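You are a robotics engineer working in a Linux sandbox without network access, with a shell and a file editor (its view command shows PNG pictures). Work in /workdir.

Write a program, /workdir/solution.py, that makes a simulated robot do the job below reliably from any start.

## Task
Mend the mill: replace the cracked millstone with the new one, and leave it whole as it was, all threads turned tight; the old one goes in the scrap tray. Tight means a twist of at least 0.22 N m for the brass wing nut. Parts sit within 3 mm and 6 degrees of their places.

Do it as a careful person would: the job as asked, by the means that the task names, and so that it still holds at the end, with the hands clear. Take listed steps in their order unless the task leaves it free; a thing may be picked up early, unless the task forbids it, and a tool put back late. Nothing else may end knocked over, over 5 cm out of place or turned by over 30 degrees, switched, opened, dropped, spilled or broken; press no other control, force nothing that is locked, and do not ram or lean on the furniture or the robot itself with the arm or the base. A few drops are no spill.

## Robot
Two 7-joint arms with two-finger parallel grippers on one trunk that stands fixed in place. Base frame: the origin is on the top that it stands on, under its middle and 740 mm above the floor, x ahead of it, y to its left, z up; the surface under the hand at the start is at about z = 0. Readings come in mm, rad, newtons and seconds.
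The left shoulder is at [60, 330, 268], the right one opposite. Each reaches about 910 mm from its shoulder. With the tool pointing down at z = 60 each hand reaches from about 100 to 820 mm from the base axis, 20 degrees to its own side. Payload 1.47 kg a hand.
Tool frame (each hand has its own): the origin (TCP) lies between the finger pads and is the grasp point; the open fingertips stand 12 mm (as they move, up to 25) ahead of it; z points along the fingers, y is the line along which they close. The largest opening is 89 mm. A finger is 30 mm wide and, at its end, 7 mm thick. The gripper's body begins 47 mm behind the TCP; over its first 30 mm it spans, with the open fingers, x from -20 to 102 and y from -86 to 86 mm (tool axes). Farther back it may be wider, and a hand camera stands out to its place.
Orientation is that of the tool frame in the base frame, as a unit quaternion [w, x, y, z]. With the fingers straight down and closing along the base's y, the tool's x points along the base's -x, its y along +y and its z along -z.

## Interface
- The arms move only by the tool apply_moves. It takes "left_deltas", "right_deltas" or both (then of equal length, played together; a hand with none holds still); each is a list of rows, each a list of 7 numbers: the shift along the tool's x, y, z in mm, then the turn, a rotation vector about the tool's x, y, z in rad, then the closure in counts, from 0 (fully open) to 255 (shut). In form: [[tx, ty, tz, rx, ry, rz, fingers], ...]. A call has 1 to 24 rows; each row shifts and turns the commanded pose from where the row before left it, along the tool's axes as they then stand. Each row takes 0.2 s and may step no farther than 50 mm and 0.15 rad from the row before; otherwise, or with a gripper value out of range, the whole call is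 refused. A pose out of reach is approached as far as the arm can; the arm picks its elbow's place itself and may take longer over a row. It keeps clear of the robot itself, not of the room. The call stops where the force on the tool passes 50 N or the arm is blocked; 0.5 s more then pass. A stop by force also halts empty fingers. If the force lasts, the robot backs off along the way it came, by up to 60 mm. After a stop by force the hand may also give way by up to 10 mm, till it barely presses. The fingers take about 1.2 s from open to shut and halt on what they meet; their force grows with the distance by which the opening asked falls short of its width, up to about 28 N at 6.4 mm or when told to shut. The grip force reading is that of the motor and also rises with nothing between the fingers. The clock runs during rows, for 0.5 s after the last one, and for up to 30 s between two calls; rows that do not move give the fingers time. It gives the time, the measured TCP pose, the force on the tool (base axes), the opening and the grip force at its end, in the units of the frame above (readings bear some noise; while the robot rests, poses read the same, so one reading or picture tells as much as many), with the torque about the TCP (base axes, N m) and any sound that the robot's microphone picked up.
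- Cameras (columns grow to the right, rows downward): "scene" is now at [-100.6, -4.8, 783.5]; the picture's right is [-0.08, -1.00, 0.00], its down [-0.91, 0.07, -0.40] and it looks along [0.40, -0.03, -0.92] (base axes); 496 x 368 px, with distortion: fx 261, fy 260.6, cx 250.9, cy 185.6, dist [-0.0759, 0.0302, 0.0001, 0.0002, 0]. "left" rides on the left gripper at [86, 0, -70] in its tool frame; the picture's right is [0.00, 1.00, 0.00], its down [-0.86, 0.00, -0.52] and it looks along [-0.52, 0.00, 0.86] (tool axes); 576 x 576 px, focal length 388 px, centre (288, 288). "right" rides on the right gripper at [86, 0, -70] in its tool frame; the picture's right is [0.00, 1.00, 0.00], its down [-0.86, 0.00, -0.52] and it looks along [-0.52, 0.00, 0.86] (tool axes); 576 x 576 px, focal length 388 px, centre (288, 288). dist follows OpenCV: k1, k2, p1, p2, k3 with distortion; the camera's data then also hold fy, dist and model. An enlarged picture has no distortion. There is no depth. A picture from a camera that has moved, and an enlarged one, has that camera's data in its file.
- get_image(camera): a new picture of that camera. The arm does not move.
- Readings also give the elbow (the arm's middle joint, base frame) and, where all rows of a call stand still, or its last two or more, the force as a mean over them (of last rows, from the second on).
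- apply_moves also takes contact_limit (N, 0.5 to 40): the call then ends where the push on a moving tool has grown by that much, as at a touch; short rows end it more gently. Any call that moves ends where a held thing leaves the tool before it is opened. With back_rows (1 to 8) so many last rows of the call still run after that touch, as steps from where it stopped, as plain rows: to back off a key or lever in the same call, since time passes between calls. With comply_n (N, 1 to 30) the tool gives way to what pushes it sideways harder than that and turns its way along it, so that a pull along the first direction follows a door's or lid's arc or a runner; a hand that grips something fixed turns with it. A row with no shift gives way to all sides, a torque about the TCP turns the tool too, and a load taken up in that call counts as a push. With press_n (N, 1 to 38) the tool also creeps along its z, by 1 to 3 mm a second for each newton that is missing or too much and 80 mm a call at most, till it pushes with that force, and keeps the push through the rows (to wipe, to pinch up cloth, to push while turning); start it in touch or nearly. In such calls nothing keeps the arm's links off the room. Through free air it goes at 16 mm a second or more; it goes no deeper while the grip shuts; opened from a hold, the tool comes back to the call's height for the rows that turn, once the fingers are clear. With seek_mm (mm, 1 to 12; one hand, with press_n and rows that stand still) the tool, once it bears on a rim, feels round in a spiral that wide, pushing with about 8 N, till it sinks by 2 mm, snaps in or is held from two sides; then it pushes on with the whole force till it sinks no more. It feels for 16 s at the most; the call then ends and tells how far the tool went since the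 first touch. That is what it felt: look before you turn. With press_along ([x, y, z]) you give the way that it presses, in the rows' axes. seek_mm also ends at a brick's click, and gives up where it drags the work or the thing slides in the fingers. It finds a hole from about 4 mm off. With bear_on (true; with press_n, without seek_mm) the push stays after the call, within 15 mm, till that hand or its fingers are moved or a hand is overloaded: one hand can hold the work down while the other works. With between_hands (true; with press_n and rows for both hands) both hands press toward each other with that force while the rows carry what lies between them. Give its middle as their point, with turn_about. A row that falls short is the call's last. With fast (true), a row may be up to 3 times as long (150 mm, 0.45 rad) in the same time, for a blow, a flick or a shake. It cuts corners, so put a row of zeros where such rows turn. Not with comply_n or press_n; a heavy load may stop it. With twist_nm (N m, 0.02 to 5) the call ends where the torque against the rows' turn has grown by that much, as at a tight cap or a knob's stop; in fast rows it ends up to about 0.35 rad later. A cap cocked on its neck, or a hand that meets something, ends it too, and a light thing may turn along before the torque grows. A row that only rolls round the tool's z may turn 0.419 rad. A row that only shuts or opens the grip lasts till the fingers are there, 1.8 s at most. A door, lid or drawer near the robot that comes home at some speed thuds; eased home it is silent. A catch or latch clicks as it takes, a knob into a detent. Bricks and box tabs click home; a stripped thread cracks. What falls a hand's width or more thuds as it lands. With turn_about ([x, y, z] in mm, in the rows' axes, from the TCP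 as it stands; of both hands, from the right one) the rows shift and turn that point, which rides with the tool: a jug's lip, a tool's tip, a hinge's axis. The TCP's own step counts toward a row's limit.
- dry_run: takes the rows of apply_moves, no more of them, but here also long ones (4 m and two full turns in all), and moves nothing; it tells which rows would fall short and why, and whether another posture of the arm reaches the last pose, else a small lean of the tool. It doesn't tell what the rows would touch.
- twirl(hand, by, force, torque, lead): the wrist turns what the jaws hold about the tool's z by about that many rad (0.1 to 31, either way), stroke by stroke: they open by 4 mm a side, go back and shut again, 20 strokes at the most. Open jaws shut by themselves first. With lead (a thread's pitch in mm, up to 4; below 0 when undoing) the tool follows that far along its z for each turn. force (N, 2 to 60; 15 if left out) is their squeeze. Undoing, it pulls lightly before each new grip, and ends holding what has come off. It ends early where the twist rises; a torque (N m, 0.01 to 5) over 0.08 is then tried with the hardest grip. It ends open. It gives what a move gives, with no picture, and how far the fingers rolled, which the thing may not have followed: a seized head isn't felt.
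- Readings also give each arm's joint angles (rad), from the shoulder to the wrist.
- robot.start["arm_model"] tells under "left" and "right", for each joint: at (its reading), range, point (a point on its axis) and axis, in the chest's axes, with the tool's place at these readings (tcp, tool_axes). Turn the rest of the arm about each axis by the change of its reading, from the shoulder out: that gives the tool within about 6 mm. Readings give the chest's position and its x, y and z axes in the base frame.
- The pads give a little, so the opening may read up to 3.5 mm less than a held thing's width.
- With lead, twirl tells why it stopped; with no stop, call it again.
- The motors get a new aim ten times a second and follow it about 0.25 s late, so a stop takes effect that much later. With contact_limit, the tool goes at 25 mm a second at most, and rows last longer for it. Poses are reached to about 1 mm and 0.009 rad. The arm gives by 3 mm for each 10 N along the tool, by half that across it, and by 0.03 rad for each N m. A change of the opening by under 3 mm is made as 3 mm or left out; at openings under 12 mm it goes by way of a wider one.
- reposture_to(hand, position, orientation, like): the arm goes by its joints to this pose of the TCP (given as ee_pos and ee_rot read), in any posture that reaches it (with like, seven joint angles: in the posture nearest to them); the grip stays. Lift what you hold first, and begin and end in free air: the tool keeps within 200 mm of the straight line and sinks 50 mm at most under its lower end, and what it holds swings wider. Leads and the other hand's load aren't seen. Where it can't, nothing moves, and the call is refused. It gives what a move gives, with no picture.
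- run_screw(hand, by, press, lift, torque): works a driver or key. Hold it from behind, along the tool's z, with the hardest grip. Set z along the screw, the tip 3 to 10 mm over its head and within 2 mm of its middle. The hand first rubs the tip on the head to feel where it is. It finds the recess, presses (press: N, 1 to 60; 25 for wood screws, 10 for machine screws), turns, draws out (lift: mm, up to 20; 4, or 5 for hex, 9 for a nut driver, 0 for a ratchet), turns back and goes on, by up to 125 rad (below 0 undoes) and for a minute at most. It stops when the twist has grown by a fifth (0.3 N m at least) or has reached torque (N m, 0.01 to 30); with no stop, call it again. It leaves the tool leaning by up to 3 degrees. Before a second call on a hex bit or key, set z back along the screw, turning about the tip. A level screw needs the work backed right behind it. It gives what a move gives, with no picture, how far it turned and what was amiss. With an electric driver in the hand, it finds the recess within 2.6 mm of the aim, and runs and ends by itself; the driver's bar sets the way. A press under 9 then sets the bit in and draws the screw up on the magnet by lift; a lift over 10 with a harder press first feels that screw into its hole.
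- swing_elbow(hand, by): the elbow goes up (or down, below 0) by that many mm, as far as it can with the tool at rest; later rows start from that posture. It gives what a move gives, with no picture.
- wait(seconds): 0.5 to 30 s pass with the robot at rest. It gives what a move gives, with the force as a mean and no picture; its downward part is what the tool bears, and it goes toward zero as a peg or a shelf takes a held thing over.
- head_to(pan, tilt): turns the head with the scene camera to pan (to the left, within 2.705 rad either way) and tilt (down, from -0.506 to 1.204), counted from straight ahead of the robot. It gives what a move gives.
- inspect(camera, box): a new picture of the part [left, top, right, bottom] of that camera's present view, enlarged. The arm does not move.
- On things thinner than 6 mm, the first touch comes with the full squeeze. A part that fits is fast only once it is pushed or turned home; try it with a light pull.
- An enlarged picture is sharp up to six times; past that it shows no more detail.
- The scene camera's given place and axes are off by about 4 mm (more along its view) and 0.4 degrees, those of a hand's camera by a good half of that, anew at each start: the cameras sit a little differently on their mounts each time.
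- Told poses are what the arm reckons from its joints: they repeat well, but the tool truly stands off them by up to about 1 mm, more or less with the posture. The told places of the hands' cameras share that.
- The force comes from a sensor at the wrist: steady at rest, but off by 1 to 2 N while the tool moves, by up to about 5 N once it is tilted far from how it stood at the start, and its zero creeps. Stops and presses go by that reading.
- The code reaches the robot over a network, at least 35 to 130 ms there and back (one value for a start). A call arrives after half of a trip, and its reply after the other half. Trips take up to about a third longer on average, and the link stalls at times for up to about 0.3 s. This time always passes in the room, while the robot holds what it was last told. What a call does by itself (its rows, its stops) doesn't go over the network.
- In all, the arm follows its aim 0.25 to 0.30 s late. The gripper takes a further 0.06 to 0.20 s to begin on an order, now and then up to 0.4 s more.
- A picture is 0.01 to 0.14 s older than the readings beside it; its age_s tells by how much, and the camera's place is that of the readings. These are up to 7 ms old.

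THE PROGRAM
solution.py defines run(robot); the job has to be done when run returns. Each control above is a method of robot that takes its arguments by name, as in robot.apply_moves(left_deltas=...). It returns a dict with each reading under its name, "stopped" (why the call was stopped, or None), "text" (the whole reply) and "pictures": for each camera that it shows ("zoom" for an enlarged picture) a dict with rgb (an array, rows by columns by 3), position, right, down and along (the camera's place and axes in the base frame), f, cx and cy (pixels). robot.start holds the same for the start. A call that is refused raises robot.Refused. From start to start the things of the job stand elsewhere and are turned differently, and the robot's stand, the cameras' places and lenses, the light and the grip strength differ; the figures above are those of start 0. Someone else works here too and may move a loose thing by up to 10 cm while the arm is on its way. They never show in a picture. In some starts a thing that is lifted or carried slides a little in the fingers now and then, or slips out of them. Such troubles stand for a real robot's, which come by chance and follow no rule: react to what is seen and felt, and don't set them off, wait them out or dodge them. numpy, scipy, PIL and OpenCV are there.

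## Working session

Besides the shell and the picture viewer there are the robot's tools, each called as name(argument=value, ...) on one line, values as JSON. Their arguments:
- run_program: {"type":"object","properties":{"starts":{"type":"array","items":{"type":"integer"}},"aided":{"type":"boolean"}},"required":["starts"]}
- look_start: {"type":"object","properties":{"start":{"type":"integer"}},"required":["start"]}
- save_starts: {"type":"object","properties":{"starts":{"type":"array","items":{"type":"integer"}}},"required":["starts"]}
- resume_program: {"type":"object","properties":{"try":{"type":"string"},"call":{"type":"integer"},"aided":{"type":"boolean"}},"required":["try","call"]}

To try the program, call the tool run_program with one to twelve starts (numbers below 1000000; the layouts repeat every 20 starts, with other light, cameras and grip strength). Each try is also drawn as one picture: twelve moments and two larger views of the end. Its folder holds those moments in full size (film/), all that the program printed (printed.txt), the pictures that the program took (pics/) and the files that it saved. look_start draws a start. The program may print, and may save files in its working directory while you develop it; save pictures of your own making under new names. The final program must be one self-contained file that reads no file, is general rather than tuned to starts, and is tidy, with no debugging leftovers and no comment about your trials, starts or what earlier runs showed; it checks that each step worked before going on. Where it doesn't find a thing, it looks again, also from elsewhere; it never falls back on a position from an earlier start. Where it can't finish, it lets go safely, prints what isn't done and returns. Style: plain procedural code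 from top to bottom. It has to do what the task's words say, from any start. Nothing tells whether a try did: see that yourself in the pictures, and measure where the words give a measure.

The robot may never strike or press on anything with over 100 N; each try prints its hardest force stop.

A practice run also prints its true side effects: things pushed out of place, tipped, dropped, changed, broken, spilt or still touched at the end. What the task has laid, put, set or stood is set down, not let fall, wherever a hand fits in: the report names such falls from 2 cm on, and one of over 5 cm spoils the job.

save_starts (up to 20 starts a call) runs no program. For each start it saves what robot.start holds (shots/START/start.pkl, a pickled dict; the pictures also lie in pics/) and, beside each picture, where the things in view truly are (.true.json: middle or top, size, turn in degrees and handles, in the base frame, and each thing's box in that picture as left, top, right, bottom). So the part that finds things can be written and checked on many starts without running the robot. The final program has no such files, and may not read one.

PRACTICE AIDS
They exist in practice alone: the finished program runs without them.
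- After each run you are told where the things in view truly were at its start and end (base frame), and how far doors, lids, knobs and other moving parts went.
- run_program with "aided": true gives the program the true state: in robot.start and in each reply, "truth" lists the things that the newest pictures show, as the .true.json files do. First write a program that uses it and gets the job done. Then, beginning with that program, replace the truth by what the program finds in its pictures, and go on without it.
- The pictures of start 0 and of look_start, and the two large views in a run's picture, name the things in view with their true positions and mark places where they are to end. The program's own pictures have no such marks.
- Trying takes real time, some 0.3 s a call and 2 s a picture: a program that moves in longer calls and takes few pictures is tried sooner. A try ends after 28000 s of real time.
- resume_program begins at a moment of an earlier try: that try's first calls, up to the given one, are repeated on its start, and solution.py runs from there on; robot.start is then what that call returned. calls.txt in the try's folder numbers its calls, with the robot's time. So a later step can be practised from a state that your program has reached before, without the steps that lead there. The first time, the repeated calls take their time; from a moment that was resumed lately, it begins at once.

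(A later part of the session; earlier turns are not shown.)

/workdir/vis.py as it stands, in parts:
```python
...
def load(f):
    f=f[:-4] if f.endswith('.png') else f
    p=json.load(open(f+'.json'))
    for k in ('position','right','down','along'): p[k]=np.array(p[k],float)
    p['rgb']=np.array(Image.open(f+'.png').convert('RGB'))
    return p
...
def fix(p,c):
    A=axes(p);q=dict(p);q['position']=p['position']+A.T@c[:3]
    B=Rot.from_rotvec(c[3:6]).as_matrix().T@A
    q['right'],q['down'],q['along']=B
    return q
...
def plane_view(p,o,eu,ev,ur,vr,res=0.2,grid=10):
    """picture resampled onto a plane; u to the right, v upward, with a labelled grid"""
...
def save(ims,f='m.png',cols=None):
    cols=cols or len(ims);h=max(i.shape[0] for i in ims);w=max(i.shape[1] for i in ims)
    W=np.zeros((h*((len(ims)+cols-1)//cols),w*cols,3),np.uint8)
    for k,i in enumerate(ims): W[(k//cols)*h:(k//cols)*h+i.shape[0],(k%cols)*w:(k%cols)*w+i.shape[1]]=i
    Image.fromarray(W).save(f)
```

```bash
cd /workdir; cat vis.py; cat geo.py; cat t4.py; cat t2.py; cat mont.py
```

```text
import numpy as np, json, cv2
from PIL import Image
from scipy.spatial.transform import Rotation as Rot
np.set_printoptions(precision=2,suppress=True,linewidth=200)
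def load(f):
    f=f[:-4] if f.endswith('.png') else f
    p=json.load(open(f+'.json'))
    for k in ('position','right','down','along'): p[k]=np.array(p[k],float)
    p['rgb']=np.array(Image.open(f+'.png').convert('RGB'))
    return p
def axes(p): return np.array([p['right'],p['down'],p['along']])
def fix(p,c):
    A=axes(p);q=dict(p);q['position']=p['position']+A.T@c[:3]
    B=Rot.from_rotvec(c[3:6]).as_matrix().T@A
    q['right'],q['down'],q['along']=B
    return q
def proj(p,X):
    v=(np.asarray(X,float)-p['position'])@axes(p).T
    return np.stack([p['cx']+p['f']*v[...,0]/v[...,2],p['cy']+p['f']*v[...,1]/v[...,2]],-1)
def ray(p,uv):
    uv=np.asarray(uv,float)
    d=np.stack([(uv[...,0]-p['cx'])/p['f'],(uv[...,1]-p['cy'])/p['f'],np.ones(uv.shape[:-1])],-1)@axes(p)
    return d
def onz(p,uv,z):
    d=ray(p,uv);return p['position']+d*((z-p['position'][2])/d[...,2])[...,None]
def ortho(p,c,z,half,res):
    n=int(2*half/res);g=(np.arange(n)-(n-1)/2)*res
    X=np.stack([c[0]-g[:,None]+0*g[None],c[1]-g[None]+0*g[:,None],np.full((n,n),z)],-1)
    uv=(proj(p,X)-0.5).astype(np.float32)
    return cv2.remap(p['rgb'],uv[...,0],uv[...,1],cv2.INTER_CUBIC)
def plane_view(p,o,eu,ev,ur,vr,res=0.2,grid=10):
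    """picture resampled onto a plane; u to the right, v upward, with a labelled grid"""
    u=np.arange(ur[0],ur[1],res);v=np.arange(vr[1],vr[0],-res)
    X=np.array(o,float)+u[None,:,None]*np.array(eu)+v[:,None,None]*np.array(ev)
    uv=(proj(p,X)-0.5).astype(np.float32)
    im=cv2.remap(p['rgb'],uv[...,0],uv[...,1],cv2.INTER_CUBIC);ov=im.copy()
    for a in range(int(np.ceil(ur[0]/grid))*grid,ur[1],grid):
        c=int(round((a-ur[0])/res));cv2.line(ov,(c,0),(c,len(v)),(0,255,255),1)
    for a in range(int(np.ceil(vr[0]/grid))*grid,vr[1],grid):
        c=int(round((vr[1]-a)/res));cv2.line(ov,(0,c),(len(u),c),(0,255,255),1)
    im=cv2.addWeighted(im,0.65,ov,0.35,0)
    for a in range(int(np.ceil(ur[0]/grid))*grid,ur[1],grid):
        cv2.putText(im,str(a),(int((a-ur[0])/res)+2,12),0,0.4,(255,255,255),1)
    for a in range(int(np.ceil(vr[0]/grid))*grid,vr[1],grid):
        cv2.putText(im,str(a),(2,int((vr[1]-a)/res)-2),0,0.4,(255,255,255),1)
    return im
def save(ims,f='m.png',cols=None):
    cols=cols or len(ims);h=max(i.shape[0] for i in ims);w=max(i.shape[1] for i in ims)
    W=np.zeros((h*((len(ims)+cols-1)//cols),w*cols,3),np.uint8)
    for k,i in enumerate(ims): W[(k//cols)*h:(k//cols)*h+i.shape[0],(k%cols)*w:(k%cols)*w+i.shape[1]]=i
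    Image.fromarray(W).save(f)
from vis import *
def lathe(profile, sides=32, at=(0, 0), phase=0.0):
    a = np.radians(phase) + np.arange(sides + 1) * 2 * np.pi / sides
    rings = [np.stack([at[0] + r * np.cos(a), at[1] + r * np.sin(a), 0 * a + z], 1) for r, z in profile]
    t = []
    for lo, hi in zip(rings, rings[1:] + rings[:1]):
        t += [np.stack([lo[:-1], lo[1:], hi[1:]], 1), np.stack([lo[:-1], hi[1:], hi[:-1]], 1)]
    return np.concatenate(t)
def slab(outline, x0, x1):
    a, b = (np.array([[x, y, z] for y, z in outline], float) for x in (x0, x1))
    n = len(a)
    t = [(a[i - 1], a[i], b[i]) for i in range(n)] + [(a[i - 1], b[i], b[i - 1]) for i in range(n)]
    t += [(b[0], b[i], b[i + 1]) for i in range(1, n - 1)] + [(a[0], a[i + 1], a[i]) for i in range(1, n - 1)]
    return np.array(t)
def box(x0, x1, y0, y1, z0, z1):
    return slab([(y0, z0), (y1, z0), (y1, z1), (y0, z1)], x0, x1)
def shape(solids, step):
    tris, rows = [], []
    for solid in solids:
        n = np.cross(solid[:, 1] - solid[:, 0], solid[:, 2] - solid[:, 0]); s = np.linalg.norm(n, axis=1)
        solid, n = solid[s > 1e-6], n[s > 1e-6] / s[s > 1e-6, None]
        tris.append(solid); sides = {}
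        for t, nn in zip(solid.round(4) + 0.0, n):
            for i in range(3):
                sides.setdefault(tuple(sorted((tuple(t[i - 1]), tuple(t[i])))), []).append(nn)
        for (a, b), ns in sides.items():
            if len(ns) == 2 and ns[0] @ ns[1] < 0.9999:
                a, b = np.array(a), np.array(b); L = np.linalg.norm(b - a); k = int(np.ceil(L / step))
                rows += [[*(a + (b - a) * (i + 0.5) / k), *((b - a) / L), *ns[0], *ns[1], L / k] for i in range(k)]
    r = np.array(rows)
    return dict(tris=np.concatenate(tris), P=r[:, :3], T=r[:, 3:6], n1=r[:, 6:9], n2=r[:, 9:12], w=r[:, 12], sharp=(r[:, 6:9] * r[:, 9:12]).sum(1) < 0.72)
def xf(T, P): return P @ T[:3, :3].T + T[:3, 3]
def frame(p, yaw=0):
    T = np.eye(4); T[:3, :3] = Rot.from_euler('z', yaw, degrees=True).as_matrix(); T[:3, 3] = p; return T
def hidden(eye, P, tris):
    t = (tris - eye).astype(np.float32); n = np.cross(t[:, 1] - t[:, 0], t[:, 2] - t[:, 0]); k = (n * t[:, 0]).sum(1)
    t, n, k = t[k < 0], n[k < 0], k[k < 0]
    d = P - eye; d = (d * (1 - 0.7 / np.linalg.norm(d, axis=1))[:, None]).astype(np.float32)
    hit = d @ n.T < k
    for i in range(3): hit &= d @ np.cross(t[:, i - 1], t[:, i]).T <= 0
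    return hit.any(1)
def visible(s, T, p, occ):
    eye = xf(np.linalg.inv(T), p['position']); d = eye - s['P']
    f1, f2 = (d * s['n1']).sum(1) > 0, (d * s['n2']).sum(1) > 0
    i = np.flatnonzero((f1 != f2) | (f1 & s['sharp']))
    P = xf(T, s['P'][i]); uv = proj(p, P); H, W = p['rgb'].shape[:2]
    ok = (uv > 4).all(1) & (uv[:, 0] < W - 4) & (uv[:, 1] < H - 4)
    i = i[ok]
    return i[~hidden(p['position'], P[ok], occ)]
def fingers(p0, w):
    if p0['f'] > 400: p0 = dict(p0)
    A = axes(p0); y = A[0]; x = -0.8572 * A[1] - 0.515 * A[2]; z = np.cross(x, y)
    T = np.eye(4); T[:3, :3] = np.array([x, y, z]).T; T[:3, 3] = p0['position'] - T[:3, :3] @ [86, 0, -70]
    tip = 12 + np.sqrt(55 ** 2 - (35.465 - (88.8 - w) / 2) ** 2) - 42.04; h = w / 2
    b = [box(-20, 50, -90, 90, -75, -47)]
    for s in (1, -1):
        for x0, y0, y1, z0, z1 in ((16, h, h + 7.5, tip - 40, tip), (16, h + 3, h + 16, tip - 45, tip - 15), (20, h + 6, h + 27, tip - 62, tip - 33), (20, h + 15, 90, -50, tip - 52)):
            b.append(box(-x0, x0, min(s * y0, s * y1), max(s * y0, s * y1), z0, z1))
    return xf(T, np.concatenate(b))
def prep(p):
    if 'lg' not in p: p['lg'] = cv2.GaussianBlur(np.log(p['rgb'].astype(np.float32) + 25), (0, 0), 0.8)
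    return p['lg']
def search(p, P, Tg, reach):
    uv = proj(p, P); t = proj(p, P + 0.1 * Tg) - uv; t /= np.linalg.norm(t, axis=1)[:, None] + 1e-9
    n = np.stack([-t[:, 1], t[:, 0]], 1); s = np.arange(-2 * reach - 3, 2 * reach + 3.01) * 0.5
    prof = 0
    for k in (-1.5, 0, 1.5):
        m = (uv[:, None] + k * t[:, None] + s[None, :, None] * n[:, None] - 0.5).astype(np.float32)
        prof = prof + cv2.remap(prep(p), m[..., 0], m[..., 1], cv2.INTER_LINEAR, borderMode=cv2.BORDER_REPLICATE) / 3
    g = np.linalg.norm(prof[:, 4:] - prof[:, :-4], axis=2); s = s[2:-2]
    a, b, c = g[:, :-2], g[:, 1:-1], g[:, 2:]; s = s[1:-1]
    v = np.where((b >= a) & (b >= c), b / (b + 0.15) * np.exp(-0.5 * (s / (0.7 * reach)) ** 2), 0)
    j = v.argmax(1); i = np.arange(len(j)); a, b, c = a[i, j], b[i, j], c[i, j]
    off = s[j] + 0.25 * (c - a) / (2 * b - a - c + 1e-6)
    st = np.where(v[i, j] > 0, b, 0); off = np.where(st > 0, off, 0)
    return uv + n * off[:, None], n, st ** 2 / (st ** 2 + 0.1 ** 2), off
def draw(p, pts, k=2):
    im = cv2.resize(p['rgb'], None, fx=k, fy=k, interpolation=cv2.INTER_CUBIC)
    for u, v in proj(p, pts) * k - 0.5: cv2.circle(im, (int(round(u * 16)), int(round(v * 16))), 16, (0, 255, 0), -1, cv2.LINE_AA, 4)
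    return im
from geo import *
from scipy.optimize import least_squares
stone=shape([lathe([(4.7,0),(45,0),(45,24),(4.7,24)],48),lathe([(0,24),(16.17,24),(16.17,48),(0,48)],6)],3)
R='runs/'
views=[(R+'006_start0/pics/%s'%n,88.8) for n in ('136_right','137_zoom','139_right','140_zoom','143_right','144_zoom')]+[(R+'007_start0/pics/152_right',35.5)]
pics=[load(f) for f,w in views]
occ0=np.concatenate([lathe([(0,0),(24.2,0),(24.2,14),(0,14)],6)+[0,0,80],box(-6,6,-90,60,80,90),lathe([(0,80),(20,80),(20,107),(0,107)],16,(0,67)),lathe([(0,80),(4,80),(4,162),(0,162)],16)])
x=np.r_[np.load('cal0.npy'),279.8,58.8,0];x[2]=-4
exec(open('t1.py').read().split("print(len(obs))")[0].split("import glob")[1])
P0=np.array([[280+sx*75,59+sy*80,17] for sx,sy in [(1,1),(1,-1),(-1,1),(-1,-1)]]).ravel()
x=np.r_[x,P0]
for reach in (14,10,6,4,3,3):
    M=[]
    for p0,(f,w) in zip(pics,views):
        prep(p0);p=fix(p0,x[:6]);T=frame([x[6],x[7],56],x[8])
        i=visible(stone,T,p,np.concatenate([xf(T,stone['tris']),occ0+[x[6],x[7],0],fingers(p,w)]))
        i=i[stone['P'][i,2]>20]
        M.append((p0,i)+search(p,xf(T,stone['P'][i]),stone['T'][i]@T[:3,:3].T,int(reach*(2 if p['f']>400 else 1))))
    def res(x):
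        T=frame([x[6],x[7],56],x[8]);P=x[9:].reshape(4,3)
        return np.concatenate([((proj(fix(p,x[:6]),xf(T,stone['P'][i]))-uv)*n).sum(1)*w*388/p['f'] for p,i,uv,n,w,o in M]+[2*(proj(fix(p,x[:6]),P[k])-uv) for p,k,uv in obs]+[x[:3]/3,x[3:6]/0.005])
    s=least_squares(res,x,loss='cauchy',f_scale=max(.6,reach/4),x_scale=np.r_[1,1,1,.003,.003,.003,np.ones(15)]);x=s.x
    print(x[:3],x[3:6]*57.3,x[6:9],np.median(abs(s.fun)))
print(x[9:].reshape(4,3)-[x[6],x[7],0]);np.save('cal0.npy',x[:6])
T=frame([x[6],x[7],56],x[8])
save([draw(fix(m[0],x[:6]),xf(T,stone['P'][m[1]]),1) for m in M[:6]],cols=3)
from vis import *
c=np.load('cal0.npy');L=lambda f:fix(load('runs/'+f),c)
o=[279.8,58.6,0]
save([plane_view(L('003_start0/pics/025_right'),o,[0,1,0],[0,0,1],(-105,95),(65,175),0.22),
plane_view(L('006_start0/pics/143_right'),o,[0,1,0],[0,0,1],(-105,95),(65,175),0.22),
plane_view(L('003_start0/pics/026_zoom'),o,[0,1,0],[0,0,1],(-45,45),(120,175),0.1,5),
plane_view(L('006_start0/pics/140_zoom'),[279.8,58.6,104],[0,1,0],[1,0,0],(-45,45),(-28,28),0.1,5),
],cols=2)
import sys
from PIL import Image, ImageDraw
def mont(fs,out,cols=3,size=None):
    ims=[Image.open(f).convert('RGB') for f in fs]
    if size: ims=[i.resize((size,int(size*i.size[1]/i.size[0])),Image.LANCZOS) for i in ims]
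    w=max(i.size[0] for i in ims);h=max(i.size[1] for i in ims)
    W=Image.new('RGB',(w*min(cols,len(ims)),h*((len(ims)+cols-1)//cols)))
    for k,i in enumerate(ims):
        ImageDraw.Draw(i).text((3,3),'/'.join(fs[k].split('/')[-3:]).replace('pics/',''),fill=(0,255,0))
        W.paste(i,((k%cols)*w,(k//cols)*h))
    W.save(out)
if __name__=='__main__':
    mont(sys.argv[3:],'m.png',int(sys.argv[1]),int(sys.argv[2]) or None)
```

```bash
cd /workdir; python t2.py; ls runs/*; cat shots/0/pics/*right.true.json | head -80
```

```text
runs/002_start0:
calls.txt
film
film.png
pics
printed.txt
solution.py

runs/003_start0:
calls.txt
film
film.png
pics
printed.txt
solution.py

runs/004_start0:
calls.txt
film
film.png
pics
printed.txt
solution.py

runs/005_start0:
calls.txt
film
film.png
pics
printed.txt
solution.py

runs/006_start0:
calls.txt
film
film.png
pics
printed.txt
solution.py

runs/007_start0:
calls.txt
film
film.png
pics
printed.txt
solution.py

runs/008_start0:
calls.txt
film
film.png
pics
printed.txt
solution.py

runs/009_start0:
calls.txt
film
film.png
pics
printed.txt
solution.py

runs/010_start0:
calls.txt
film
film.png
pics
printed.txt
solution.py

runs/011_start1:
calls.txt
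film
film.png
pics
printed.txt
solution.py

runs/012_start2:
calls.txt
film
film.png
pics
printed.txt
solution.py

runs/012_start3:
calls.txt
film
film.png
pics
printed.txt
solution.py

runs/012_start4:
calls.txt
film
film.png
pics
printed.txt
solution.py

runs/012_start5:
calls.txt
film
film.png
pics
printed.txt
solution.py

runs/012_start6:
calls.txt
film
film.png
pics
printed.txt
solution.py

runs/012_start7:
calls.txt
film
film.png
pics
printed.txt
solution.py
{"time_s": 0.0, "things": [{"name": "new millstone", "centre": [130.0, -194.0, 24.0], "size": [90.0, 90.0, 48.0], "yaw": 179.0, "tilt": 0, "foot_top_z": [0.0, 48.0]}, {"name": "mill crank", "centre": [280.0, 55.0, 109.0], "size": [182.0, 48.0, 58.0], "yaw": -90.0, "tilt": 0, "foot_top_z": [80.0, 138.0], "box": [301, 87, 497, 138]}, {"name": "mill hopper", "centre": [280.0, 60.0, 124.0], "size": [56.0, 53.0, 40.0], "yaw": -90.0, "tilt": 0, "foot_top_z": [104.0, 144.0], "box": [379, 86, 450, 158]}, {"name": "brass wing nut", "centre": [280.0, 60.0, 155.0], "size": [42.0, 17.0, 23.0], "yaw": -90.0, "tilt": 0, "foot_top_z": [144.0, 167.0], "box": [396, 114, 452, 138]}, {"name": "cracked millstone", "centre": [280.0, 60.0, 80.0], "size": [90.0, 90.0, 48.0], "yaw": -90.0, "tilt": 0, "foot_top_z": [56.0, 104.0], "box": [350, 61, 445, 162]}, {"name": "scrap tray", "top": [250.0, 270.0, 4.0], "size": [122.0, 122.0], "yaw": -90.0}, {"name": "scrap tray", "centre": [250.0, 270.0, 11.0], "size": [130.0, 130.0, 22.0], "yaw": -90.0, "tilt": 0, "foot_top_z": [0.0, 22.0], "box": [504, 1, 576, 140]}, {"name": "corn mill leaflet", "centre": [500.0, -77.0, 133.0], "size": [420.0, 193.0, 265.0], "yaw": -101.0, "tilt": 0, "foot_top_z": [0.0, 265.0], "box": [11, 180, 454, 484]}]}
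```

View /workdir/m.png

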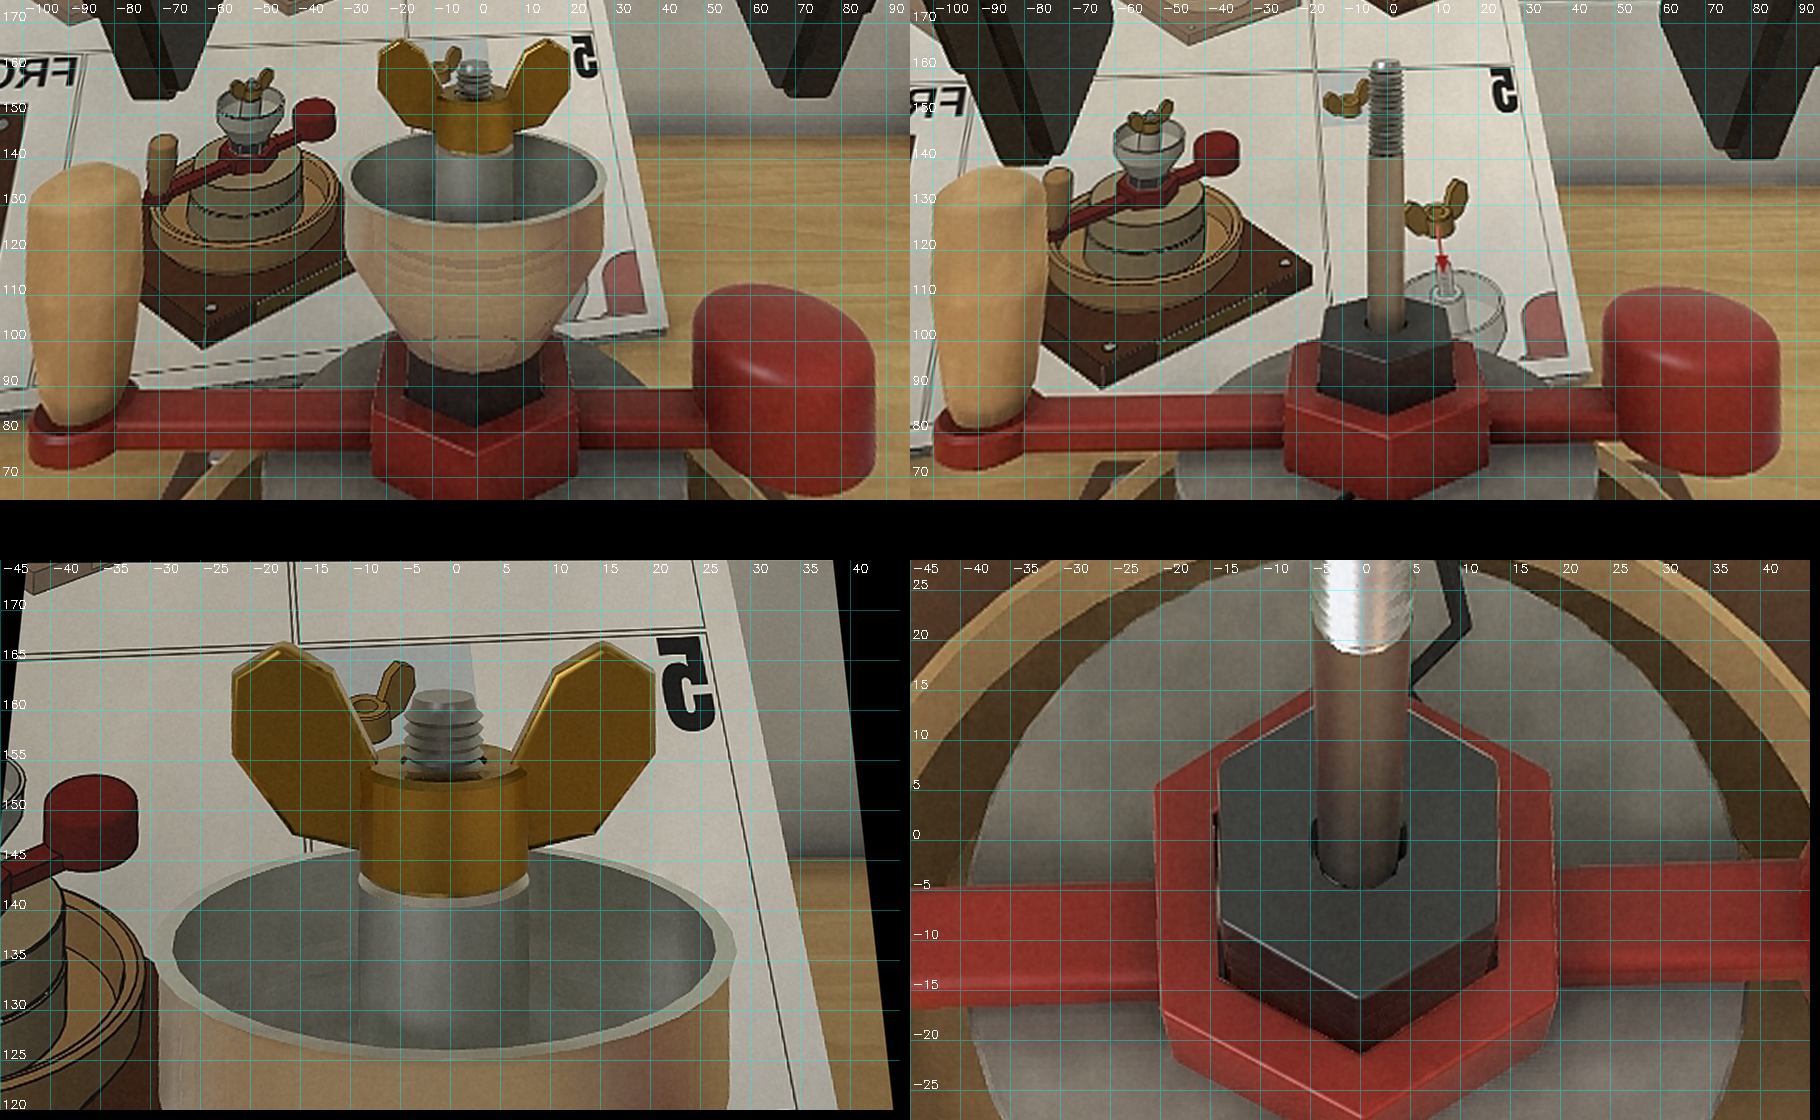

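```bash
cd /workdir; ls runs/009_start0/pics runs/008_start0/pics runs/007_start0/pics runs/006_start0/pics runs/004_start0/pics | grep -v json | tr '\n' ' '; python mont.py 5 380 $(ls runs/00[789]_start0/pics/*.png runs/010_start0/pics/*.png | head -25)
```

```text
runs/004_start0/pics: 000_left.png 000_right.png 000_scene.png 006_right.png 008_right.png 012_right.png 018_right.png 025_right.png 031_right.png 037_right.png 044_right.png 050_right.png 056_right.png  runs/006_start0/pics: 102_right.png 104_right.png 105_zoom.png 109_right.png 113_right.png 114_zoom.png 118_right.png 120_right.png 122_right.png 124_right.png 128_right.png 132_right.png 136_right.png 137_zoom.png 139_right.png 140_zoom.png 143_right.png 144_zoom.png  runs/007_start0/pics: 145_zoom.png 152_right.png 155_right.png 158_right.png 161_right.png 164_right.png 167_zoom.png  runs/008_start0/pics: 146_zoom.png 150_right.png 152_right.png 156_right.png 159_right.png 162_right.png 166_right.png 168_zoom.png  runs/009_start0/pics: 169_zoom.png 171_right.png 175_right.png 179_right.png 183_right.png 186_right.png 189_right.png 193_right.png 196_right.png 201_right.png 
```

View /workdir/m.png

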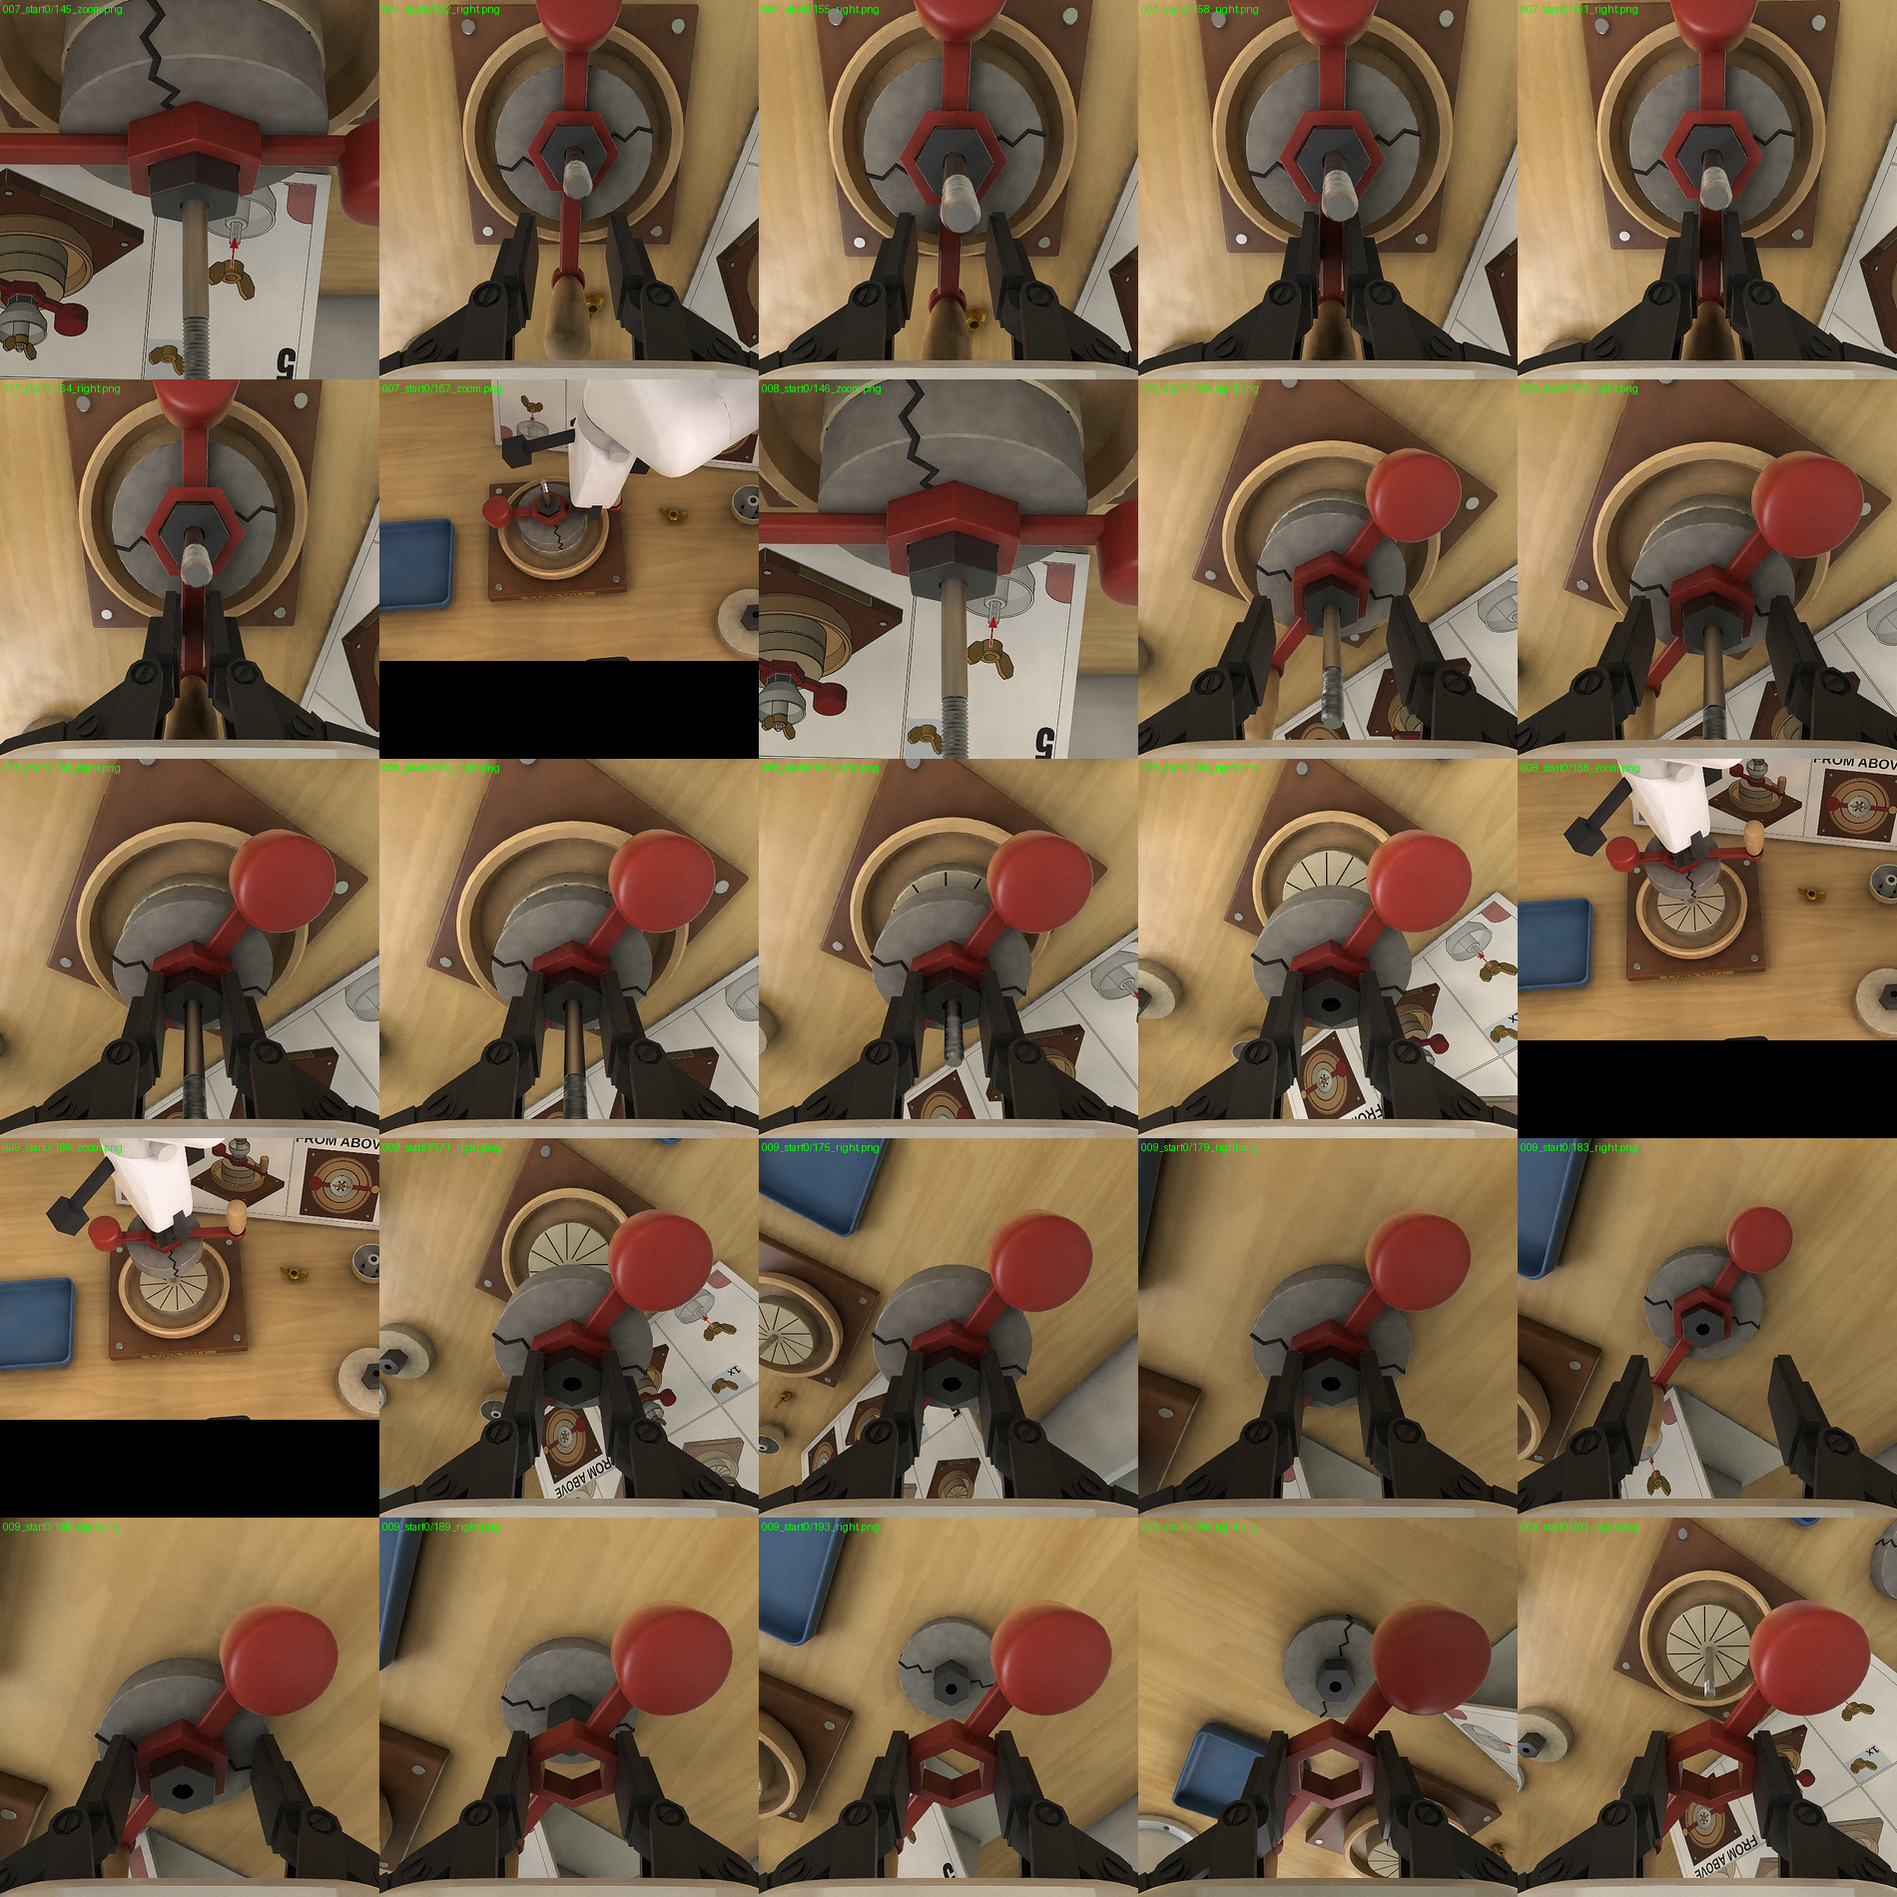

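```bash
cd /workdir; cat > t5.py <<'E'
from vis import *
c=np.load('cal0.npy');L=lambda f:fix(load('runs/'+f),c)
o=[279.3,58.1]
save([plane_view(L('007_start0/pics/152_right'),o+[18],[0,1,0],[1,0,0],(-110,110),(-110,110),0.25),
plane_view(L('009_start0/pics/201_right'),o+[18],[0,1,0],[1,0,0],(-110,110),(-110,110),0.25),
plane_view(L('007_start0/pics/152_right'),o+[40],[0,1,0],[1,0,0],(-110,110),(-110,110),0.25),
plane_view(L('009_start0/pics/201_right'),o+[40],[0,1,0],[1,0,0],(-110,110),(-110,110),0.25),
],cols=2)
E
python t5.py; cp m.png m1.png;  python mont.py 4 470 $(ls runs/00[23]_start0/pics/*t.png runs/006_start0/pics/*.png| grep -v 000_ | head -20)
```

```text
(no output)
```

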